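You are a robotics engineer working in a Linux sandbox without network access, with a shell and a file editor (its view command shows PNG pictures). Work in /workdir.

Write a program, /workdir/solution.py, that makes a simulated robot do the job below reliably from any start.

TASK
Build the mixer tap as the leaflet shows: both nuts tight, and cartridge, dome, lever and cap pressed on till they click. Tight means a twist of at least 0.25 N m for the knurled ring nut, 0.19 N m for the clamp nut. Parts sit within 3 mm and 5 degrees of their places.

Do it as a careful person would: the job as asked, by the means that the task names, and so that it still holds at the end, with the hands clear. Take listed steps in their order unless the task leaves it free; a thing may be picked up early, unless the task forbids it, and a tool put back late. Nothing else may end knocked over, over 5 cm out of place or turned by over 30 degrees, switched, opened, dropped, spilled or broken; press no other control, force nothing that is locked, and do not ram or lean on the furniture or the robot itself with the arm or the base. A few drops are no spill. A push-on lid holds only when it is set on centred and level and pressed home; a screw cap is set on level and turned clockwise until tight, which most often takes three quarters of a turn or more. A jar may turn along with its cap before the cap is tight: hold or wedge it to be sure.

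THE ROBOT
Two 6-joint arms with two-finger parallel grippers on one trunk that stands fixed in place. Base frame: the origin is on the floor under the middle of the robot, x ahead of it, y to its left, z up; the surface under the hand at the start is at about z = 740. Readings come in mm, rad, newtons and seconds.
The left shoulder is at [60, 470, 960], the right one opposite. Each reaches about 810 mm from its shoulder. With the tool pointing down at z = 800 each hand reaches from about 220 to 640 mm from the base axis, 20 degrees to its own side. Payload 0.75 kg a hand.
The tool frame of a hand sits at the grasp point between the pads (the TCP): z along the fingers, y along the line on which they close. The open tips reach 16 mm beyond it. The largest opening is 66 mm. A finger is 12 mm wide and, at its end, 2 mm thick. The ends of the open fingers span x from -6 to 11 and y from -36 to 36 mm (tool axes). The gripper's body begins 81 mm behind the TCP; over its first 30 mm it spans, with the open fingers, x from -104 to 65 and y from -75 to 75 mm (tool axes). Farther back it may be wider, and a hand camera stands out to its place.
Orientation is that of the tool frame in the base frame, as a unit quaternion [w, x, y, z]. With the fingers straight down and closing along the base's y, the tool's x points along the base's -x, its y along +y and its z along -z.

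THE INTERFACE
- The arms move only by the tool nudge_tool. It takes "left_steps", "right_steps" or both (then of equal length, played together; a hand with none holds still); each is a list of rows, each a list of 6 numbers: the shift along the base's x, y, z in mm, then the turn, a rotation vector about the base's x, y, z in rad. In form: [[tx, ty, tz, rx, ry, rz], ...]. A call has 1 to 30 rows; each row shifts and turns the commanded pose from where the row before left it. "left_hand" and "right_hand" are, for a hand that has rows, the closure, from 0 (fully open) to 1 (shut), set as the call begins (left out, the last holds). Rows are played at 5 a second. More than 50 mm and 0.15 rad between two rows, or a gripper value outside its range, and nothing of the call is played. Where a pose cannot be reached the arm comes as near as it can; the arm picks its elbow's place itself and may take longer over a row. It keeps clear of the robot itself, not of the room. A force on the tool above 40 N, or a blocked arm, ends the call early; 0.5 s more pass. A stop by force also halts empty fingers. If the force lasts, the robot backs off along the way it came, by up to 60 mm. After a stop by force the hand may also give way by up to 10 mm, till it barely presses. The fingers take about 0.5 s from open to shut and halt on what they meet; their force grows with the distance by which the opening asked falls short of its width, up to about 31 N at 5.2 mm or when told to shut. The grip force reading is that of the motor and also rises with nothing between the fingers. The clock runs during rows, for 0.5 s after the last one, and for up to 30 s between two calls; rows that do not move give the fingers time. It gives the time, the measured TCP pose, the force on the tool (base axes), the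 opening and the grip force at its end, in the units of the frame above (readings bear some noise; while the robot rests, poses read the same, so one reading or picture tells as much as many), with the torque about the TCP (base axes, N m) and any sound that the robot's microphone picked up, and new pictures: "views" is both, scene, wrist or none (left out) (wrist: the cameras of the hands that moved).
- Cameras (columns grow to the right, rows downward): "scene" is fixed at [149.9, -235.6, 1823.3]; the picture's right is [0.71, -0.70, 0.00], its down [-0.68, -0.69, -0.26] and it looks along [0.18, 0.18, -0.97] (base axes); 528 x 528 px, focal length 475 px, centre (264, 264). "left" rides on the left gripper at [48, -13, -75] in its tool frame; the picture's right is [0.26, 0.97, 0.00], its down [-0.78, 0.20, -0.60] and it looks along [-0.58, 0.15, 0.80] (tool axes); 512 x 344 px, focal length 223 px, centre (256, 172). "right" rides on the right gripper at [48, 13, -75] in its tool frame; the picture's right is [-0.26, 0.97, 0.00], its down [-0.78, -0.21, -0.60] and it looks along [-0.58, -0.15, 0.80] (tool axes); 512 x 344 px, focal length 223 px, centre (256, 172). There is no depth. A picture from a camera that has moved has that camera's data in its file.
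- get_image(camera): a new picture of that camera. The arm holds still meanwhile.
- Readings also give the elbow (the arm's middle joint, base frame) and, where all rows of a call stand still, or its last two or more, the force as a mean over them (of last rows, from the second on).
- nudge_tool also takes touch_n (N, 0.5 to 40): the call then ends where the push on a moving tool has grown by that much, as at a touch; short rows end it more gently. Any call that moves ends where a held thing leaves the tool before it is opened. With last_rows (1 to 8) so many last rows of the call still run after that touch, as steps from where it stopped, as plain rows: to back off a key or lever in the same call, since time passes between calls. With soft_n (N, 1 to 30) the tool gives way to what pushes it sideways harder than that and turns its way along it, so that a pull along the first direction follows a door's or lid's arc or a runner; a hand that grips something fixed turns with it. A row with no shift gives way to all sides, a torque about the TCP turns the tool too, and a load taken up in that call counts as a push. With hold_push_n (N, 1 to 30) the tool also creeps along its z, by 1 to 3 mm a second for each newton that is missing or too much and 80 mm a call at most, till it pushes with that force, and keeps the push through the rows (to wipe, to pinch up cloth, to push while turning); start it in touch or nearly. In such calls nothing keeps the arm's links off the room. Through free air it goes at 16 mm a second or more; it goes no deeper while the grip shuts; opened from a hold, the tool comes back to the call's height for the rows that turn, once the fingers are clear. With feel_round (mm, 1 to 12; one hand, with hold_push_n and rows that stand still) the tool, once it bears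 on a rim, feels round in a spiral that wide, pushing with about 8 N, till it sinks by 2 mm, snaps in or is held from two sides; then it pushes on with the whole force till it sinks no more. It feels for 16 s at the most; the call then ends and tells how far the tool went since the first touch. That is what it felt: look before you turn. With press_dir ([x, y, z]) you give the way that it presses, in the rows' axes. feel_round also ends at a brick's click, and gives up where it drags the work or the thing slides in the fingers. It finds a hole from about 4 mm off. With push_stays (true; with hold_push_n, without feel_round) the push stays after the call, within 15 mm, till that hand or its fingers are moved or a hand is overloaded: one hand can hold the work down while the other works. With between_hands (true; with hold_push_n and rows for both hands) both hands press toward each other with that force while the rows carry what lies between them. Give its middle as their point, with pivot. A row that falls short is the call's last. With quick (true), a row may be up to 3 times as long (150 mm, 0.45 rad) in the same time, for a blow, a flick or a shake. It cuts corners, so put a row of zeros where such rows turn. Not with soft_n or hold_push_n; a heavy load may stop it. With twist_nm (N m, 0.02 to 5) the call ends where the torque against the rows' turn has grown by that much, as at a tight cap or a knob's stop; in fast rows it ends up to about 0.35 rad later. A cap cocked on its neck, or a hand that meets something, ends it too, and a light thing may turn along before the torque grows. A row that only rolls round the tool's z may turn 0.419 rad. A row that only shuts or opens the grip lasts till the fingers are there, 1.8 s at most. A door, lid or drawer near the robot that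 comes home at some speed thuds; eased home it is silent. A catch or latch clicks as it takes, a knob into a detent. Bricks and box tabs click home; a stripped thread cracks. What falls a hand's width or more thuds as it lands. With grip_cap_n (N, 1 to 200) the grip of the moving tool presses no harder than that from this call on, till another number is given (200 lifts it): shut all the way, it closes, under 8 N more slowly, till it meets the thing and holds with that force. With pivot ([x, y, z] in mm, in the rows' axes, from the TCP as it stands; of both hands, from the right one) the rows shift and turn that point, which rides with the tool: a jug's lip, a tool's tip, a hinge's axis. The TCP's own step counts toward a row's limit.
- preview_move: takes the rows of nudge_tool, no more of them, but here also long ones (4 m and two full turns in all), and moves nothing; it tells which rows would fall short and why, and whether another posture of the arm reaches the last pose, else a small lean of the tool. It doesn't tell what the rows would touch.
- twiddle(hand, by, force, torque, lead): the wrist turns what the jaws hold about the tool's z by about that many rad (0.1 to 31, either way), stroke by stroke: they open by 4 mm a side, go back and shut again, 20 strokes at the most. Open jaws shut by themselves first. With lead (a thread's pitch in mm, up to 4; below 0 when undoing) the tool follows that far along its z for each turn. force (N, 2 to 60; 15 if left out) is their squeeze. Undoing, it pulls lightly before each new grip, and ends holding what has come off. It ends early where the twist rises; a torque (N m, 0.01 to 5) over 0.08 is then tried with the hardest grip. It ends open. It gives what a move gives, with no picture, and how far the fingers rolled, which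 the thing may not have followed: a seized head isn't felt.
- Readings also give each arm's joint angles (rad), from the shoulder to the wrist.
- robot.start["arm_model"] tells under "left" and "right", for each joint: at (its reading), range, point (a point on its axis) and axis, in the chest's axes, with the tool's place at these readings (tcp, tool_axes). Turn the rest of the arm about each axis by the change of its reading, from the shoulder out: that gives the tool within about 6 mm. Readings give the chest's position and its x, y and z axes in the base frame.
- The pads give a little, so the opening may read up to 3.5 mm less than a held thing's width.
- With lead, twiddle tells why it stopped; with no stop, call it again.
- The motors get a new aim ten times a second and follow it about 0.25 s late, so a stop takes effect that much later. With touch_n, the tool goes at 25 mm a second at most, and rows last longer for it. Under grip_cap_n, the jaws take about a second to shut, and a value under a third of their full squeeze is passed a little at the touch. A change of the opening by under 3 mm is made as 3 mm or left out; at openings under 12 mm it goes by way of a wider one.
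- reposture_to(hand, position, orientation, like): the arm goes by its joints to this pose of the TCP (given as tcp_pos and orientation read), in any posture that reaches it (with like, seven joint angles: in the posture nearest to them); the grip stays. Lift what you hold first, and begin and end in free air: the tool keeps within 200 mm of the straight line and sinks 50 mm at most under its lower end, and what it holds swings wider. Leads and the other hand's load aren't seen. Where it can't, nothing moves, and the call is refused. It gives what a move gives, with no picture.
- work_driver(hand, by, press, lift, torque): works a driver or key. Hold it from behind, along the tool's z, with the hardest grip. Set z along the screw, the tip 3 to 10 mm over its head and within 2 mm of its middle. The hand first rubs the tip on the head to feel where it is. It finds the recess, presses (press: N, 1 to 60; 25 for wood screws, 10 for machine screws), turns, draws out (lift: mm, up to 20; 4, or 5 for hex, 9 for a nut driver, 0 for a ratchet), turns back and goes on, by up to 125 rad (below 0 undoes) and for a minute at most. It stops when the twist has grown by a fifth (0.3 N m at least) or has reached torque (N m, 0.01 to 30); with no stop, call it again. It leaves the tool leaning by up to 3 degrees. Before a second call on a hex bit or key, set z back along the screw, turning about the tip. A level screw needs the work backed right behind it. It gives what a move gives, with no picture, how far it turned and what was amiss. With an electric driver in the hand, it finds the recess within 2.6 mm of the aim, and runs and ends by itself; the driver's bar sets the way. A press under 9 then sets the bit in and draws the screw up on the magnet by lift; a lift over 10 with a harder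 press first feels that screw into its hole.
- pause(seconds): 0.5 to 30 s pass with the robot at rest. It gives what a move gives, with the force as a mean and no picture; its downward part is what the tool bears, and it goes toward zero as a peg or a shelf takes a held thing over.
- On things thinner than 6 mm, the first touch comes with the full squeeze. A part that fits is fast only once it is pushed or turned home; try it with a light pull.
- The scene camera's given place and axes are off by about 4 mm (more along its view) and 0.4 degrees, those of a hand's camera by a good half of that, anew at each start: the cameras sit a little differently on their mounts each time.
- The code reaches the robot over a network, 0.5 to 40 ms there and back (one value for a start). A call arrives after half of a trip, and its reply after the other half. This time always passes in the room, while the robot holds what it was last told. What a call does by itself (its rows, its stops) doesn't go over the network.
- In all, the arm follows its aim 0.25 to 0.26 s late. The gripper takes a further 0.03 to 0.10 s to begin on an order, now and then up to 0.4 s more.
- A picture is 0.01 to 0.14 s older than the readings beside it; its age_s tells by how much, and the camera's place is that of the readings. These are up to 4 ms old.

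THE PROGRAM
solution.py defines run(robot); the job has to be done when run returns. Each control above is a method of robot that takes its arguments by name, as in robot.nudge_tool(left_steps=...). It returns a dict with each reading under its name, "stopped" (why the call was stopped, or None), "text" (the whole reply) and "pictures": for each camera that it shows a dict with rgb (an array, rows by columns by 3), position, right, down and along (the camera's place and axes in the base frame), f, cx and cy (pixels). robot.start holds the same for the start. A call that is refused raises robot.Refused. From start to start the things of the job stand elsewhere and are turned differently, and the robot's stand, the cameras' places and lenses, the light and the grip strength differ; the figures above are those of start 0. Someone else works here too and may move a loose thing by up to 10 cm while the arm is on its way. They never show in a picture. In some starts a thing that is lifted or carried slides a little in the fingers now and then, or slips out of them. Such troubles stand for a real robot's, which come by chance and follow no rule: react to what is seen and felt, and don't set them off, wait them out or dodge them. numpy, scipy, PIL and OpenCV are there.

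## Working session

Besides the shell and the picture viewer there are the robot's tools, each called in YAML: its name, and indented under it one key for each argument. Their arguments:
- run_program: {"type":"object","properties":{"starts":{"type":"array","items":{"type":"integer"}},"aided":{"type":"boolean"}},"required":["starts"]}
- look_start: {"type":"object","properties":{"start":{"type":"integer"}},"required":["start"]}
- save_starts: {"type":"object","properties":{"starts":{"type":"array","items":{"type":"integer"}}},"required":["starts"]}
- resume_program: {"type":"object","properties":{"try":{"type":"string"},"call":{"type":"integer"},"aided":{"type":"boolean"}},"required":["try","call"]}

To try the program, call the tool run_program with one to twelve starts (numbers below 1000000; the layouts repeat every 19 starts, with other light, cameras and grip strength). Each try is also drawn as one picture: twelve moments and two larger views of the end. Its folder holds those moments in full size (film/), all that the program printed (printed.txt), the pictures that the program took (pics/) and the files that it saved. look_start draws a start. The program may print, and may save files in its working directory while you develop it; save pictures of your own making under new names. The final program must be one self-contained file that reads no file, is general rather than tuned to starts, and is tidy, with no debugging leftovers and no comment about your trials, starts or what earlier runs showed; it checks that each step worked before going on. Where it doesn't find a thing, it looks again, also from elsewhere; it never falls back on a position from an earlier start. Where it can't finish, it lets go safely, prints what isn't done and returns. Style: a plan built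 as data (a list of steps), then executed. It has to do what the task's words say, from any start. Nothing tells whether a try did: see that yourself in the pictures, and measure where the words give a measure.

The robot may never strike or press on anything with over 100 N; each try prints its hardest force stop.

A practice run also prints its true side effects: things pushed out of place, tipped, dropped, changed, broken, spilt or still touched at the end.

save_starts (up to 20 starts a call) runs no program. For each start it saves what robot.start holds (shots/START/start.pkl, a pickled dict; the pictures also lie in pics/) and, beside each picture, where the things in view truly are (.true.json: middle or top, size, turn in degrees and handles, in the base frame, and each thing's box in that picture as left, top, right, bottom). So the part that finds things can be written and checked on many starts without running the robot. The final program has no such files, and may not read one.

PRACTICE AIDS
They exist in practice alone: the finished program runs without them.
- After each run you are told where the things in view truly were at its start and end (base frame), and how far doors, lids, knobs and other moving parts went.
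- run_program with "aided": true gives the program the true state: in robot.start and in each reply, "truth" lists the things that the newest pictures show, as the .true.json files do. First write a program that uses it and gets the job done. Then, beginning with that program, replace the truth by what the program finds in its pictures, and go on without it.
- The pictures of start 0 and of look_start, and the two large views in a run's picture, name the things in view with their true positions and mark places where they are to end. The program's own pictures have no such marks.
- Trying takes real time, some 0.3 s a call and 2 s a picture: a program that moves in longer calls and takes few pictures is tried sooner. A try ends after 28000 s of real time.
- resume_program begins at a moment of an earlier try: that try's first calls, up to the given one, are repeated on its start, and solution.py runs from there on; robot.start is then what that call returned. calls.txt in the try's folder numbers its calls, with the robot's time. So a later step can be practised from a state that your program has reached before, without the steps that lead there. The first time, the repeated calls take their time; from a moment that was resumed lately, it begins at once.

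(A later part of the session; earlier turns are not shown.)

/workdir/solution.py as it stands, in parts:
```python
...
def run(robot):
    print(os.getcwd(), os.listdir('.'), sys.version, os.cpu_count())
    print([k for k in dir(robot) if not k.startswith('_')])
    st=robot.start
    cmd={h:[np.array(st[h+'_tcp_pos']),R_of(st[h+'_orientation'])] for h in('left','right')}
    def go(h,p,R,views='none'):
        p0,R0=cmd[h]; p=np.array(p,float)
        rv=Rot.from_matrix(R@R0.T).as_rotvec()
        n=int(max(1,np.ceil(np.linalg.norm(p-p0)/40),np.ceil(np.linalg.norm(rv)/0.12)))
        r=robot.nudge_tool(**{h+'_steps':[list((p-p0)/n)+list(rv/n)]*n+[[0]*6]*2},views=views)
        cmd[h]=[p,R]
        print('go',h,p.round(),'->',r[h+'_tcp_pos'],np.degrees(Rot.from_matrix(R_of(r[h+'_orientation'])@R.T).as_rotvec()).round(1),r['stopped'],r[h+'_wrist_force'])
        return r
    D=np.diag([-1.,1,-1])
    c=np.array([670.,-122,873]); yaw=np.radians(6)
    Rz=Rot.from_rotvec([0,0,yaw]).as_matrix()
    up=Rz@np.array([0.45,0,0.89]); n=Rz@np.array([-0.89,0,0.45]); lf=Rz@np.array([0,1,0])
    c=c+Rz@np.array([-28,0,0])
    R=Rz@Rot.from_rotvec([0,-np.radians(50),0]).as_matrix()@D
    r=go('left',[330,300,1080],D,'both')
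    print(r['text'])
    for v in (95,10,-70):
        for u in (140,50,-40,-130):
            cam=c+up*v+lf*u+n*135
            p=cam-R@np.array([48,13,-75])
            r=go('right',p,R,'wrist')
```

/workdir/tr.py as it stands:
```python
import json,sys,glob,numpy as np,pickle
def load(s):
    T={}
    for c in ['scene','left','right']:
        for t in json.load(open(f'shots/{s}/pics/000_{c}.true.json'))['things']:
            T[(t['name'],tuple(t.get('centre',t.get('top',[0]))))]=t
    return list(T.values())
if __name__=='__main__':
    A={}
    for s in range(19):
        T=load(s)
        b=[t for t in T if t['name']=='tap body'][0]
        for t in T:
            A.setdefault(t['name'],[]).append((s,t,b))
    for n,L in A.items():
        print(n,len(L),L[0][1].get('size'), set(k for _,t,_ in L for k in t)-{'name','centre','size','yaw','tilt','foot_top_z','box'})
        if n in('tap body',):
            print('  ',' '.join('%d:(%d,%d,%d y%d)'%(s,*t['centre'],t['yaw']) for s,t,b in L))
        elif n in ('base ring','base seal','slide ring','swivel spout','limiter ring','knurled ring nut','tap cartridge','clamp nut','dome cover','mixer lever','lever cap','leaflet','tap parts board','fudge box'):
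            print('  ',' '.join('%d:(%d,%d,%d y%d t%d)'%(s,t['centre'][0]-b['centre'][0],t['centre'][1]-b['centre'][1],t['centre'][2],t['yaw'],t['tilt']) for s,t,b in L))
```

View /tmp/a.png

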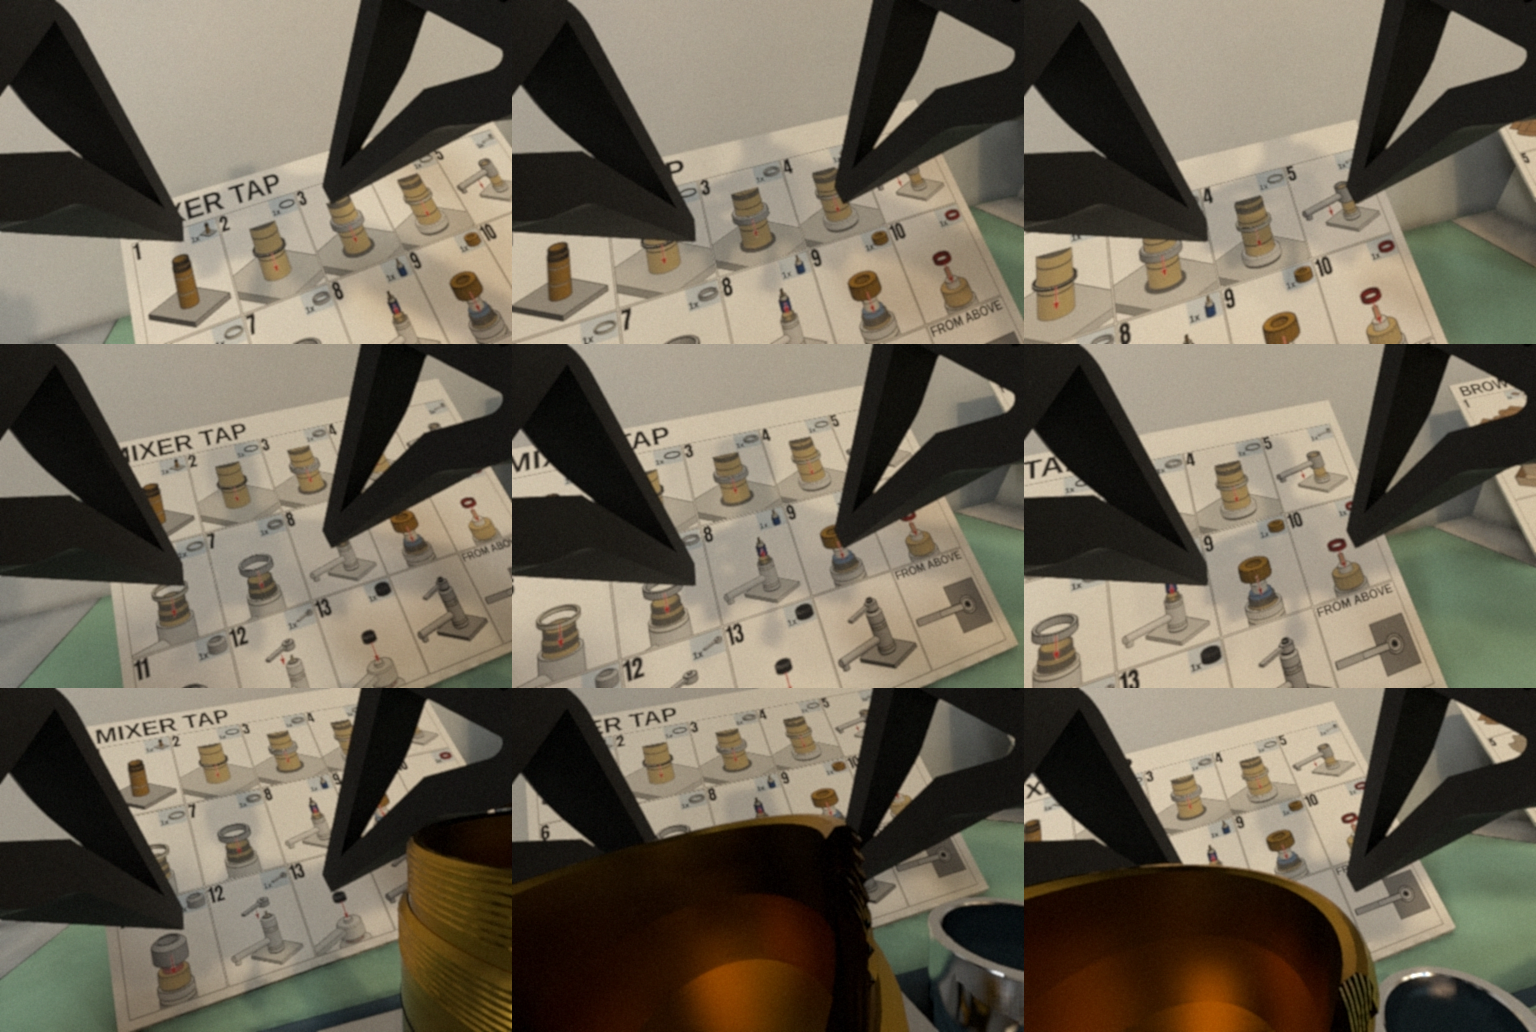

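```bash
cd /workdir; cat > /tmp/c.py <<'E'
import pickle,numpy as np
from scipy.spatial.transform import Rotation as Rot
np.set_printoptions(precision=2,suppress=True,linewidth=200)
def R_of(q): return Rot.from_quat([q[1],q[2],q[3],q[0]]).as_matrix()
for s in range(19):
    d=pickle.load(open(f'shots/{s}/start.pkl','rb'))
    p=d['pictures']['scene']
    o='%2d sc %s al %s f%d %s'%(s,p['position'].round(),p['along'],p['f'],p['rgb'].shape[:2])
    for h in('left','right'):
        p=d['pictures'][h];R=R_of(d[h+'_orientation'])
        o+=' | %s %s f%d %s tcp%s'%((R.T@(p['position']-d[h+'_tcp_pos'])).round(),R.T@p['along'],p['f'],p['rgb'].shape[0],np.round(d[h+'_tcp_pos']))
    print(o.replace('. ',' ').replace('  ',' '), d['chest position'])
E
python3 /tmp/c.py
```

```text
 0 sc [ 150 -236 1823.] al [ 0.18 0.18 -0.97] f474 (528, 528) | [ 48 -13 -76.] [-0.58 0.15 0.8 ] f222 344 tcp[ 324 140 1043.] | [ 48 13 -75.] [-0.58 -0.15 0.8 ] f222 344 tcp[ 373 -186 1023.] [0.0, 0.1, 959.9]
 1 sc [ 273 -159 1777.] al [ 0.12 0.09 -0.99] f476 (528, 528) | [ 47 -13 -75.] [-0.58 0.15 0.8 ] f222 344 tcp[ 339  97 1040.] | [ 47 13 -75.] [-0.58 -0.15 0.8 ] f222 344 tcp[ 356 -281 1033.] [0.0, 0.0, 960.1]
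 2 sc [ -37 -276 2114.] al [ 0.34 0.17 -0.93] f673 (528, 528) | [ 48 -12 -76.] [-0.58 0.15 0.8 ] f222 344 tcp[337 101 989.] | [ 48 13 -75.] [-0.58 -0.15 0.8 ] f222 344 tcp[ 296 -193 1113.] [-0.1, -0.1, 959.9]
 3 sc [ 149 -189 1783.] al [ 0.23 0.13 -0.96] f484 (528, 528) | [ 48 -13 -76.] [-0.58 0.15 0.8 ] f222 344 tcp[ 336 107 1021.] | [ 48 13 -75.] [-0.58 -0.15 0.8 ] f222 344 tcp[ 291 -201 1113.] [0.0, -0.0, 959.9]
 4 sc [ 224 714 1185.] al [ 0.25 -0.9 -0.36] f592 (528, 528) | [ 47 -13 -76.] [-0.58 0.15 0.8 ] f222 344 tcp[346 64 988.] | [ 47 13 -75.] [-0.58 -0.15 0.8 ] f222 344 tcp[ 298 -189 1109.] [0.0, 0.2, 960.1]
 5 sc [ 118 -87 1809.] al [ 0.19 -0.01 -0.98] f477 (528, 528) | [ 48 -13 -75.] [-0.58 0.15 0.8 ] f222 344 tcp[ 341  92 1044.] | [ 48 12 -75.] [-0.58 -0.15 0.8 ] f222 344 tcp[ 396 -469 1035.] [-0.1, -0.1, 960.1]
 6 sc [ 254 276 1779.] al [ 0.17 -0.23 -0.96] f486 (528, 528) | [ 48 -12 -75.] [-0.58 0.15 0.8 ] f222 344 tcp[ 276  84 1049.] | [ 48 13 -75.] [-0.58 -0.15 0.8 ] f222 344 tcp[ 304 -180 1094.] [-0.2, -0.0, 960.0]
 7 sc [ -365 -1034 2096.] al [ 0.42 0.56 -0.72] f725 (528, 528) | [ 48 -12 -76.] [-0.58 0.15 0.8 ] f222 344 tcp[ 280  71 1057.] | [ 48 13 -75.] [-0.58 -0.15 0.8 ] f222 344 tcp[ 345 -235 1024.] [0.0, 0.0, 960.1]
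 8 sc [ 159 -160 1808.] al [ 0.23 0.16 -0.96] f481 (528, 528) | [ 47 -12 -76.] [-0.58 0.15 0.8 ] f222 344 tcp[347 61 988.] | [ 48 13 -75.] [-0.58 -0.15 0.8 ] f222 344 tcp[ 305 -178 1101.] [-0.0, 0.0, 959.9]
 9 sc [ 246 1082 1540.] al [ 0.12 -0.82 -0.56] f725 (528, 528) | [ 48 -13 -76.] [-0.58 0.15 0.8 ] f222 344 tcp[ 302 186 1100.] | [ 48 12 -75.] [-0.58 -0.15 0.8 ] f222 344 tcp[ 335 -108 1020.] [0.0, 0.2, 960.2]
10 sc [ 115 -237 1734.] al [ 0.29 0.22 -0.93] f468 (528, 528) | [ 47 -13 -76.] [-0.57 0.15 0.8 ] f222 344 tcp[341 89 989.] | [ 48 13 -75.] [-0.58 -0.15 0.8 ] f222 344 tcp[ 298 -191 1120.] [-0.2, -0.3, 960.0]
11 sc [ 290 -683 1557.] al [ 0.17 0.65 -0.74] f584 (528, 528) | [ 48 -12 -76.] [-0.58 0.15 0.8 ] f222 344 tcp[ 341  88 1017.] | [ 48 13 -75.] [-0.58 -0.15 0.8 ] f222 344 tcp[ 316 -158 1055.] [-0.1, -0.2, 960.2]
12 sc [ 229 -776 1401.] al [ 0.16 0.74 -0.65] f626 (528, 528) | [ 47 -13 -75.] [-0.58 0.15 0.8 ] f222 344 tcp[347 55 988.] | [ 48 13 -75.] [-0.58 -0.15 0.8 ] f222 344 tcp[ 353 -223 1056.] [0.0, -0.1, 960.1]
13 sc [ 199 164 1769.] al [ 0.22 -0.22 -0.95] f631 (528, 528) | [ 47 -12 -76.] [-0.58 0.15 0.8 ] f222 344 tcp[ 281  68 1058.] | [ 47 13 -75.] [-0.58 -0.15 0.8 ] f222 344 tcp[ 314 -162 1102.] [-0.1, -0.1, 960.1]
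14 sc [ 92 -167 1787.] al [ 0.31 0.13 -0.94] f480 (528, 528) | [ 48 -12 -76.] [-0.58 0.15 0.8 ] f222 344 tcp[ 334 113 1012.] | [ 47 13 -75.] [-0.58 -0.16 0.8 ] f222 344 tcp[ 306 -175 1058.] [0.0, -0.1, 960.0]
15 sc [ 373 -694 1402.] al [ 0.03 0.77 -0.64] f520 (528, 528) | [ 47 -13 -76.] [-0.58 0.15 0.8 ] f222 344 tcp[ 308 173 1089.] | [ 47 12 -75.] [-0.58 -0.15 0.8 ] f222 344 tcp[338 -96 989.] [-0.1, -0.2, 959.9]
16 sc [ 268 165 1799.] al [ 0.12 -0.14 -0.98] f485 (528, 528) | [ 48 -13 -76.] [-0.58 0.15 0.8 ] f222 344 tcp[326 136 989.] | [ 48 12 -75.] [-0.58 -0.15 0.8 ] f222 344 tcp[ 262 -120 1069.] [-0.1, -0.0, 960.0]
17 sc [ 98 -732 1464.] al [ 0.3  0.66 -0.69] f526 (528, 528) | [ 48 -13 -76.] [-0.57 0.15 0.8 ] f222 344 tcp[ 286  40 1058.] | [ 48 12 -75.] [-0.58 -0.15 0.8 ] f222 344 tcp[ 333 -252 1038.] [0.1, 0.1, 959.9]
18 sc [ 282 -347 1726.] al [ 0.13 0.34 -0.93] f539 (528, 528) | [ 48 -13 -76.] [-0.58 0.15 0.8 ] f222 344 tcp[ 328 131 1033.] | [ 48 13 -75.] [-0.58 -0.15 0.8 ] f222 344 tcp[ 300 -188 1083.] [-0.0, 0.0, 959.8]
```

View /workdir/runs/002_start12/film.png

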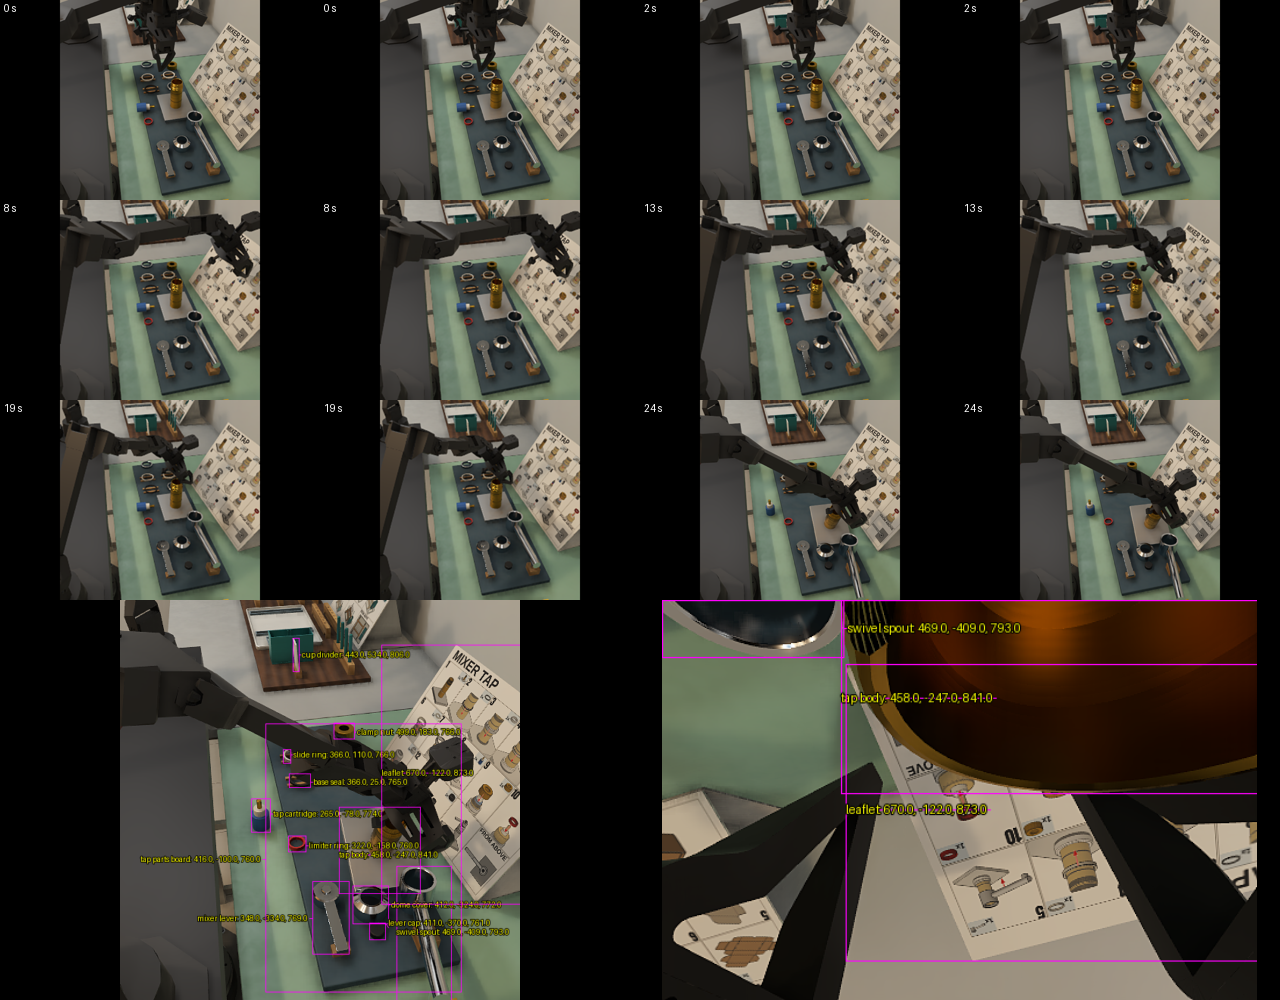

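```bash
mkdir -p /workdir/dev; cd /workdir; cat > dev/lib0.py <<'E'
import numpy as np, os, sys, time, pickle
from scipy.spatial.transform import Rotation as Rot
np.set_printoptions(precision=1,suppress=True,linewidth=200)
def R_of(q): return Rot.from_quat([q[1],q[2],q[3],q[0]]).as_matrix()
def rot(v): return Rot.from_rotvec(v).as_matrix()
def rvec(R): return Rot.from_matrix(R).as_rotvec()
def Rz(d): return rot([0,0,np.radians(d)])
def Ry(d): return rot([0,np.radians(d),0])
def Rx(d): return rot([np.radians(d),0,0])
D=np.diag([-1.,1,-1])
SH={'left':np.array([60,470,960.]),'right':np.array([60,-470,960.])}
CAM={'left':np.array([48,-13,-75.]),'right':np.array([48,13,-75.])}
def ori(yaw,tilt=0): return Rz(yaw)@Ry(-tilt)@D
def reach(h,p,R): return np.linalg.norm(np.array(p)-200*R[:,2]-SH[h])
def az(h,p): return np.degrees(np.arctan2(p[1]-SH[h][1],p[0]-SH[h][0]))
class B:
    def __init__(s,robot):
        s.r=robot; st=s.last=robot.start
        s.cmd={h:[np.array(st[h+'_tcp_pos']),R_of(st[h+'_orientation'])] for h in('left','right')}
        s.log=[]; s.truth={}
        s.note(st,'start')
    def note(s,r,tag):
        s.last=r
        for t in r.get('truth',[]) or []:
            if 'centre' in t:
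                n=t['name']
                s.truth[n]=t
        if r.get('pictures'): s.log.append((tag,{k:v for k,v in r.items()}))
        return r
    def save(s): pickle.dump(s.log,open('log.pkl','wb'))
    def pose(s,h): return np.array(s.last[h+'_tcp_pos']),R_of(s.last[h+'_orientation'])
    def go(s,h,p,R=None,views='none',tag='',v=40,quiet=False,hold=2,**kw):
        p0,R0=s.cmd[h]; p=np.array(p,float); R=R0 if R is None else R
        if reach(h,p,R)>601: print('UNREACHABLE',h,p,reach(h,p,R)); return None
        rv=rvec(R@R0.T)
        n=int(max(1,np.ceil(np.linalg.norm(p-p0)/v),np.ceil(np.linalg.norm(rv)/0.13)))
        rows=[list((p-p0)/n)+list(rv/n)]*n+[[0]*6]*hold
        while len(rows)>30:
            s.r.nudge_tool(**{h+'_steps':rows[:20]},**kw); rows=rows[20:]
        r=s.r.nudge_tool(**{h+'_steps':rows},views=views,**kw)
        s.cmd[h]=[p,R]; s.note(r,tag)
        ex=[l for l in r['text'].split('\n') if not l.startswith(('clock','left_','right_','chest','left joints','right joints'))]
        if not quiet or ex: print('go',tag,h,p.round(),'err',np.array(r[h+'_tcp_pos'])-p,np.degrees(rvec(R_of(r[h+'_orientation'])@R.T)),'F',r[h+'_wrist_force'],'w',r[h+'_gripper_width'],r['stopped'] or '',' '.join(ex)[:400])
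        return r
    def pic(s,c,tag=''):
        r=s.r.get_image(camera=c); 
        s.log.append((tag,{**s.last,**r})); return r
E
cat > solution.py <<'E'
import sys; sys.path.insert(0,'/workdir/dev')
from lib0 import *
def run(robot):
    b=B(robot); T={k:np.array(v['centre']) for k,v in b.truth.items()}
    print(robot.start.keys(), type(robot.start['truth']))
    def view(h,name,tilt,d,dyaw=0,dz=0,off=(0,0,0)):
        c=T[name]+off; R=ori(az(h,c)+dyaw,tilt); p=c+[0,0,dz]-R[:,2]*d
        b.go(h,[p[0],p[1],max(p[2],b.cmd[h][0][2],900)],R,quiet=True)
        b.go(h,p,R,'wrist',name,quiet=True)
        b.go(h,[p[0],p[1],max(p[2],900)],R,quiet=True)
    for n in ('knurled ring nut','clamp nut','slide ring','base ring','base seal'):
        view('left',n,0 if n!='base ring' else 15,35)
        view('left',n,25,40)
    b.go('left',[300,300,1000],D)
    for n in ('tap cartridge','limiter ring','dome cover','lever cap'):
        view('right',n,0,40 if n!='tap cartridge' else 45)
        view('right',n,25,45,-50)
    view('right','mixer lever',0,40,off=(44,0,0)); view('right','mixer lever',25,45,-50,off=(44,0,0));view('right','mixer lever',10,60,60)
    view('right','swivel spout',0,60,off=(0,86,0)); view('right','swivel spout',10,70,-40,off=(0,0,0))
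    b.go('right',[400,-200,960],D)
    view('right','tap body',0,40,dz=64);view('right','tap body',-25,45,dz=64);view('right','tap body',30,60,dz=64)
    b.go('right',[400,-200,1000],D)
    c=np.array([670.,-122,873]); Z=Rz(6)
    up=Z@np.array([0.45,0,0.89]); n=Z@np.array([-0.89,0,0.45]); lf=Z@np.array([0,1,0])
    c=c+Z@np.array([-28,0,0])
    for u,v in ((-80,-30),(-170,-10),(-170,-90),(-80,-90)):
        R=ori(25,38); p=c+up*v+lf*u+n*45
        b.go('right',p+[-30,0,60],R,quiet=True)
        b.go('right',p,R,'wrist','leaf')
    b.save()
E
```

```text
(no output)
```

run_program:
  starts: [12]
  aided: true

```text
start 12: the program ran to its end; ended at 148 s after 86 calls; force stops 0; side effects: none; picture: runs/003_start12/film.png
truly, at the start (base frame, mm): base seal middle [366.0, 26.0, 765.0], turned -90.0 degrees; base ring middle [466.0, 26.0, 762.0], turned -90.0 degrees; slide ring middle [366.0, 111.0, 766.0], turned -90.0 degrees; swivel spout middle [478.0, -300.0, 787.0], turned 0.0 degrees; slide ring middle [466.0, 111.0, 766.0], turned -90.0 degrees; limiter ring middle [322.0, -157.0, 760.0], turned 12.0 degrees; knurled ring nut middle [381.0, 223.0, 762.0], turned 35.0 degrees; tap cartridge middle [324.0, -92.0, 773.0], turned 84.0 degrees; clamp nut middle [499.0, 184.0, 766.0], turned 157.0 degrees; dome cover middle [411.0, -289.0, 772.0], turned -90.0 degrees; mixer lever middle [348.0, -333.0, 769.0], turned 0.0 degrees; lever cap middle [411.0, -369.0, 761.0], turned -90.0 degrees; tap body middle [441.0, -99.0, 820.0], turned -90.0 degrees; tap parts board middle [416.0, -99.0, 760.0], turned -90.0 degrees; leaflet middle [670.0, -122.0, 873.0], turned -84.0 degrees; fudge box middle [446.0, -512.0, 749.0], turned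 -3.0 degrees
truly, at the end (base frame, mm): base seal middle [366.0, 26.0, 765.0], turned -90.0 degrees; base ring middle [466.0, 26.0, 762.0], turned -90.0 degrees; slide ring middle [366.0, 111.0, 766.0], turned -90.0 degrees; swivel spout middle [478.0, -300.0, 787.0], turned 0.0 degrees; slide ring middle [466.0, 111.0, 766.0], turned -90.0 degrees; limiter ring middle [322.0, -157.0, 760.0], turned 12.0 degrees; tap cartridge middle [324.0, -92.0, 773.0], turned 84.0 degrees; clamp nut middle [499.0, 184.0, 766.0], turned 157.0 degrees; dome cover middle [411.0, -289.0, 772.0], turned -90.0 degrees; mixer lever middle [348.0, -333.0, 769.0], turned 0.0 degrees; lever cap middle [411.0, -369.0, 761.0], turned -90.0 degrees; leaflet middle [670.0, -122.0, 873.0], turned -84.0 degrees; tap body middle [441.0, -99.0, 820.0], turned -90.0 degrees; tap parts board middle [416.0, -99.0, 760.0], turned -90.0 degrees; fudge box middle [446.0, -512.0, 749.0], turned -3.0 degrees; cup divider middle [443.0, 534.0, 806.0], turned -90.0 degrees
truly, parts that move: brown mailer left inner wall turns from 90 (shut) to 0 (open) degrees: 0 at the start, 0 to 0 on the way, 0 at the end
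dict_keys(['stopped', 'text', 'clock', 'left_tcp_pos', 'left_orientation', 'left_wrist_force', 'left_torque', 'left_gripper_width', 'left_finger_force', 'left_joint angles', 'left_elbow', 'right_tcp_pos', 'right_orientation', 'right_wrist_force', 'right_torque', 'right_gripper_width', 'right_finger_force', 'right_joint angles', 'right_elbow', 'chest position', 'chest axes', 'truth', 'pictures', 'arm_model']) <class 'list'>
go  left [ 300.  300. 1000.] err [ 1.1 -3.4  5.2] [-0.6 -0.2 -0.1] F [6.2, -4.7, 0.7] w 66.0  
go  right [ 400. -200.  960.] err [-3.5 -2.  -3.6] [-0.2  0.6 -0.1] F [-4.4, -2.7, -3.3] w 66.0  
UNREACHABLE right [454.6 -85.7 924.8] 651.9026084076746
UNREACHABLE right [454.6 -85.7 924.8] 651.9026084076746
UNREACHABLE right [454.6 -85.7 924.8] 651.9026084076746
go  right [ 400. -200. 1000.] err [-1.3 -0.9 -0.1] [ 0.1 -0.1  0.3] F [-4.5, -3.8, -2.3] w 66.0  
go leaf right [ 597. -210.  867.] err [-7.1 -0.5 -4.2] [-0.2  1.3  0.2] F [-9.3, -3.5, 1.8] w 66.0  
go leaf right [ 616. -299.  884.] err [-6.6  0.1 -3.6] [0.4 1.  0.6] F [-5.0, -1.4, 2.2] w 66.0  
go leaf right [ 580. -302.  813.] err [-7.6  0.  -1. ] [0.5 1.2 0.6] F [-7.0, -1.3, 5.8] w 66.0  
go leaf right [ 570. -213.  813.] err [-7.6 -3.4 -1.8] [0.1 1.1 0.3] F [-7.9, -3.8, 3.2] w 66.0
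```

```bash
cd /workdir; cat > dev/mont.py <<'E'
import pickle,sys,numpy as np,cv2
def mont(ims,cols,out='/tmp/a.png',labels=None):
    h=max(i.shape[0] for i in ims);w=max(i.shape[1] for i in ims)
    rows=(len(ims)+cols-1)//cols
    M=np.zeros((rows*h,cols*w,3),np.uint8)
    for k,i in enumerate(ims):
        i=np.ascontiguousarray(i)
        if labels: cv2.putText(i,str(labels[k]),(3,14),0,0.5,(255,255,0),1)
        M[k//cols*h:k//cols*h+i.shape[0],k%cols*w:k%cols*w+i.shape[1]]=i
    cv2.imwrite(out,M[...,::-1])
def crop(rgb,u,v,w,h,s,gam=0.7,flip=True):
    M=np.float32([[s,0,-s*(u-w/2)+(s-1)/2],[0,s,-s*(v-h/2)+(s-1)/2]])
    o=cv2.warpAffine(rgb,M,(int(w*s),int(h*s)),flags=cv2.INTER_CUBIC)
    o=(255*(o/255.)**gam).astype(np.uint8)
    return o[::-1,::-1] if flip else o
E
python3 -c "
import sys; sys.path.insert(0,'dev')
from mont import *
L=pickle.load(open('runs/003_start12/log.pkl','rb'))[1:]
I=[(t,list(r['pictures'].values())[0]['rgb']) for t,r in L]
print([(k,t) for k,(t,i) in enumerate(I)])
mont([crop(i,256,115,160,140,2.4) for t,i in I[:12]],4,labels=[t for t,i in I])
mont([crop(i,256,110,130,120,3) for t,i in I[12:24]],4,'/tmp/b.png',labels=[t for t,i in I[12:]])
"
```

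```text
[(0, 'knurled ring nut'), (1, 'knurled ring nut'), (2, 'clamp nut'), (3, 'clamp nut'), (4, 'slide ring'), (5, 'slide ring'), (6, 'base ring'), (7, 'base ring'), (8, 'base seal'), (9, 'base seal'), (10, 'tap cartridge'), (11, 'tap cartridge'), (12, 'limiter ring'), (13, 'limiter ring'), (14, 'dome cover'), (15, 'dome cover'), (16, 'lever cap'), (17, 'lever cap'), (18, 'mixer lever'), (19, 'mixer lever'), (20, 'mixer lever'), (21, 'swivel spout'), (22, 'swivel spout'), (23, 'tap body'), (24, 'tap body'), (25, 'leaf'), (26, 'leaf'), (27, 'leaf'), (28, 'leaf')]
```

View /tmp/a.png

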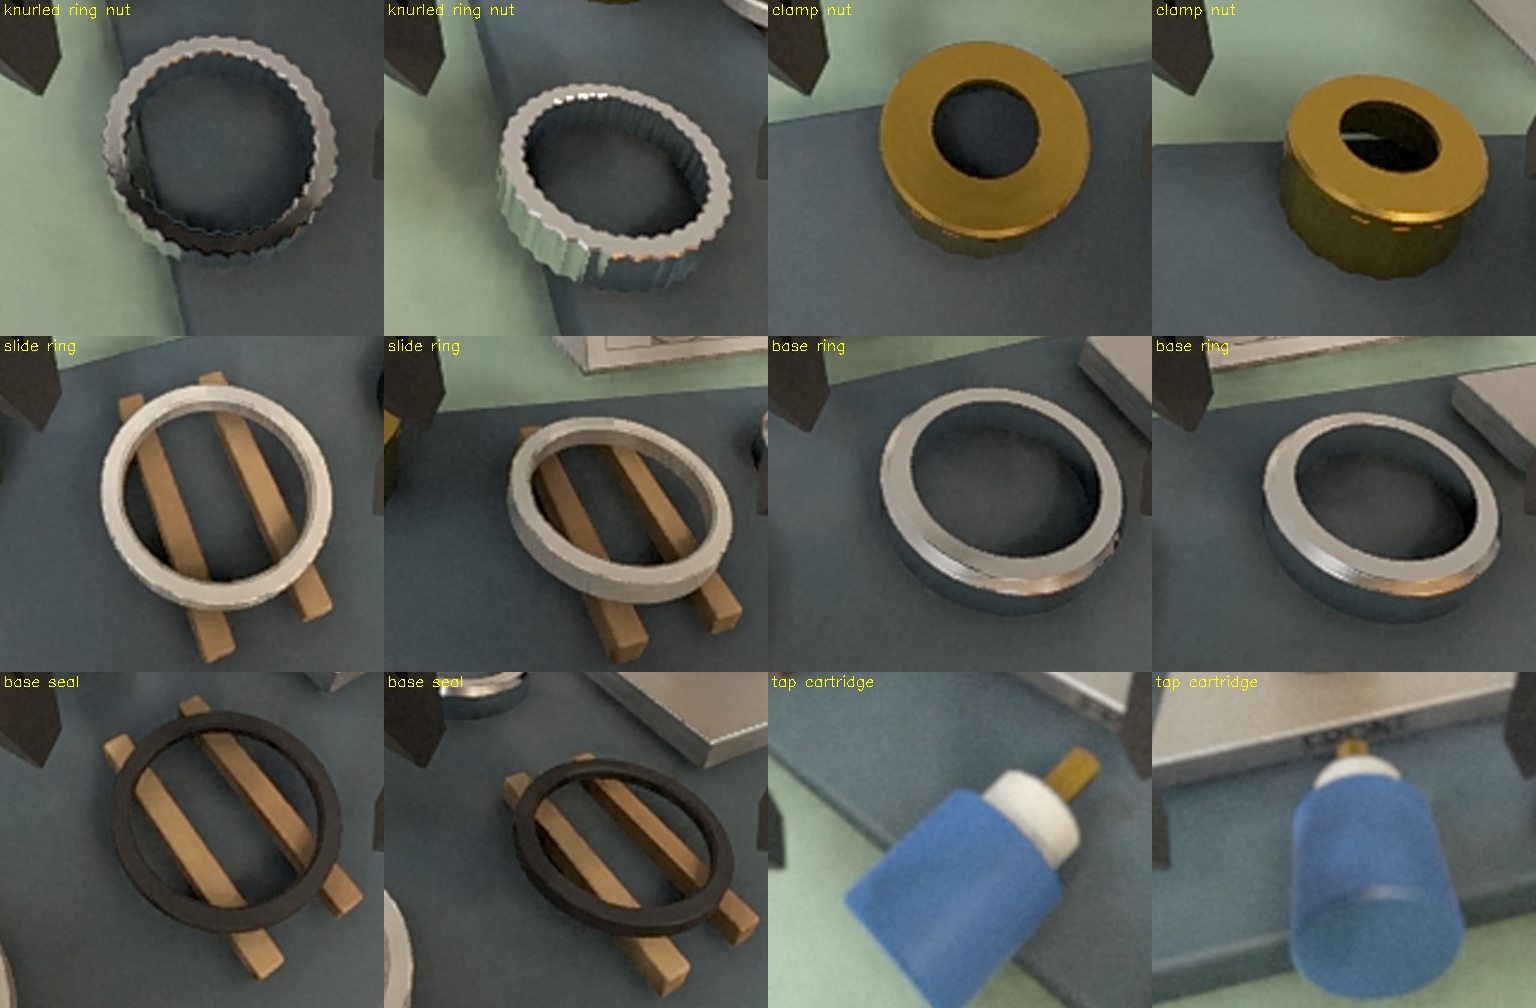

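View /tmp/b.png

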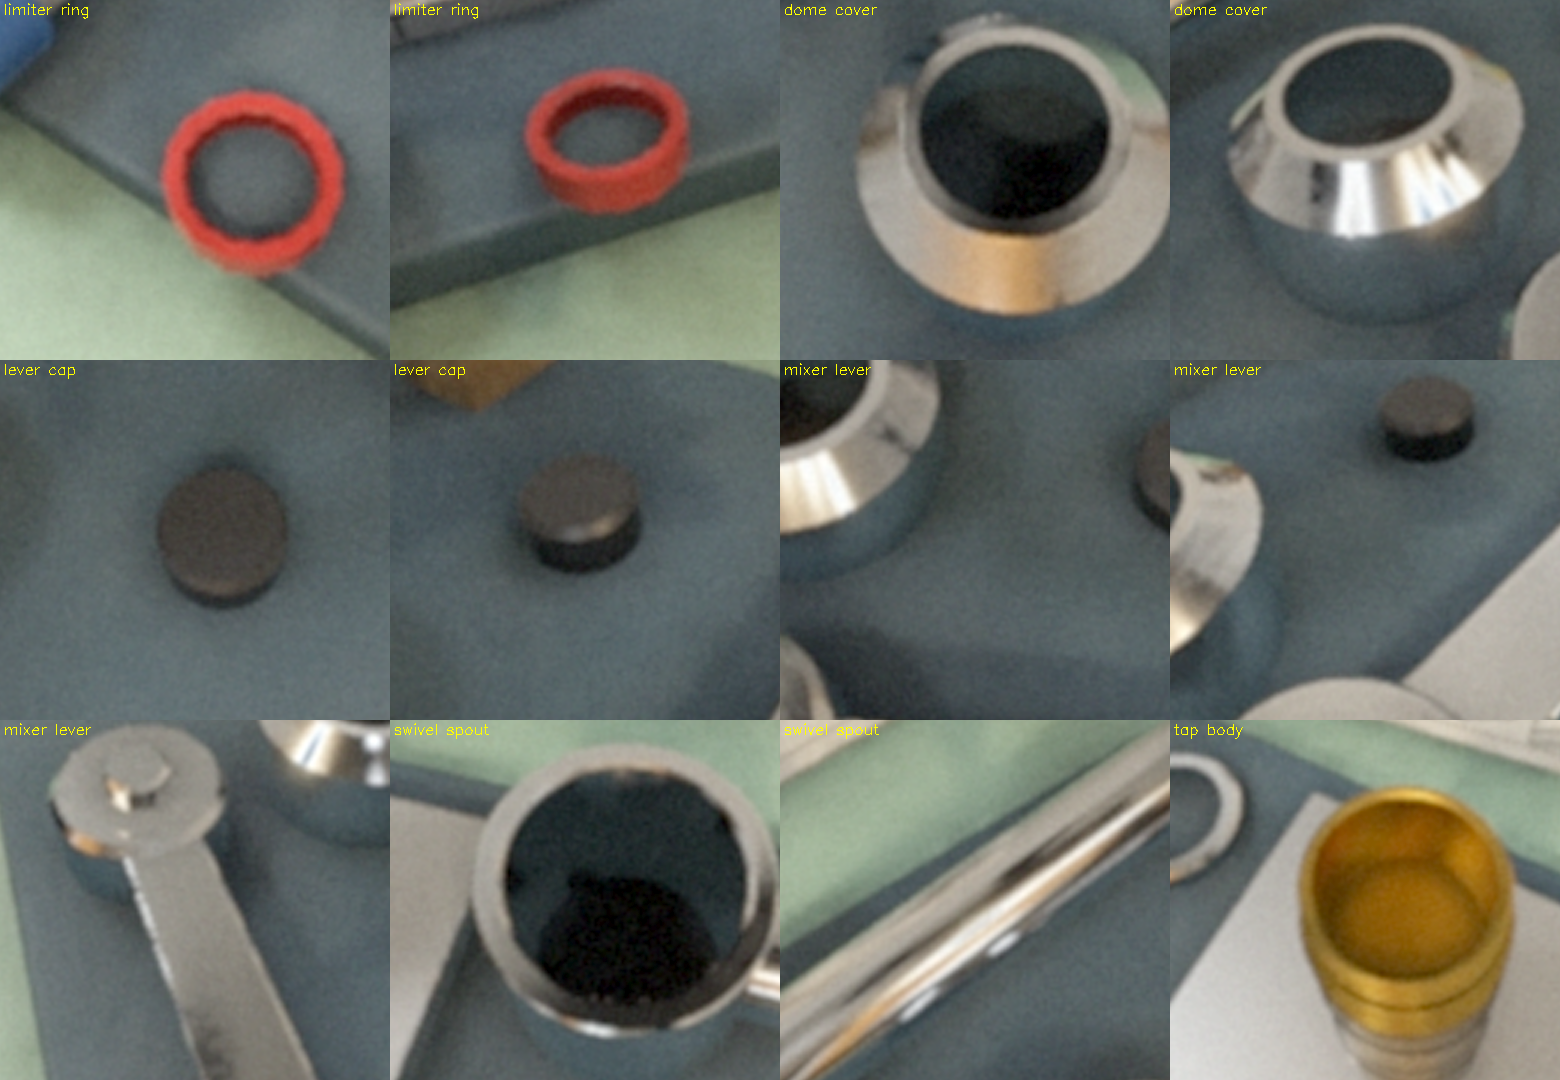

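```bash
cd /workdir; python3 -c "
import sys; sys.path.insert(0,'dev')
from mont import *
L=pickle.load(open('runs/003_start12/log.pkl','rb'))[1:]
I=[(t,list(r['pictures'].values())[0]['rgb']) for t,r in L]
mont([crop(i,256,120,400,240,2,1) for t,i in I[25:]],2)
"
```

```text
(no output)
```

View /tmp/a.png

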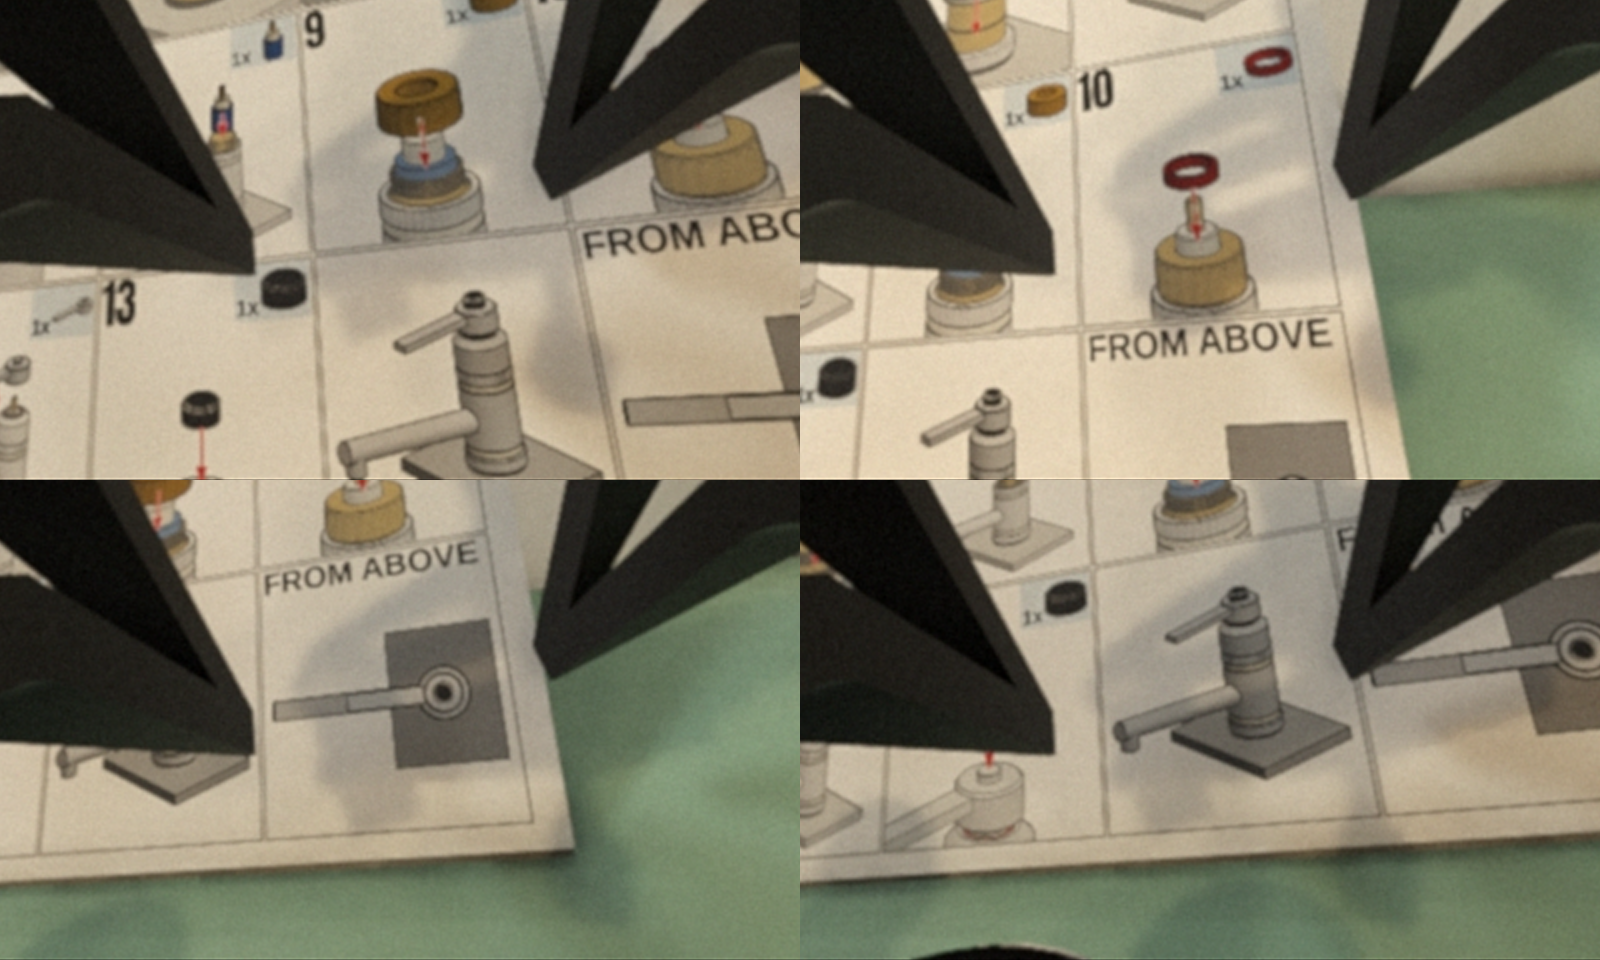

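```bash
cd /workdir
cat > /tmp/o.py <<'E'
import sys; sys.path.insert(0,'/workdir/dev')
from mont import *
L=pickle.load(open('runs/003_start12/log.pkl','rb'))[1:]
def proj(p,X):
    d=X-p['position']; z=d@p['along']
    return np.stack([p['cx']+p['f']*(d@p['right'])/z,p['cy']+p['f']*(d@p['down'])/z],-1),z
def rect(cx,cy,a,b,z):
    c=np.array([[-a,-b],[a,-b],[a,b],[-a,b],[-a,-b]])/2+[cx,cy]
    P=np.concatenate([np.linspace(c[i],c[i+1],60) for i in range(4)]); return np.c_[P,np.full(len(P),z)]
def circ(x,y,r,z):
    t=np.linspace(0,6.283,50); return np.c_[x+r*np.cos(t),y+r*np.sin(t),0*t+z]
X=np.concatenate([rect(416,-99,210,680,756),rect(441,-99,120,150,764),circ(441,-99,21,884),circ(366,111,27.5,770),circ(466,111,27.5,770),circ(366,26,28,768),circ(411,-289,20,788),circ(322,-157,16,764)])
ims=[]
for k in (4,8,10,18,21,23):
    p=list(L[k][1]['pictures'].values())[0]
    im=cv2.resize((255*(p['rgb']/255)**.7).astype(np.uint8),None,fx=1.5,fy=1.5)
    uv,z=proj(p,X)
    for (u,v),zz in zip(uv,z):
        if zz>0: cv2.circle(im,(int(u*1.5),int(v*1.5)),1,(255,0,255),-1)
    ims.append(im[::-1,::-1])
mont(ims,2)
E
python3 /tmp/o.py
```

```text
(no output)
```

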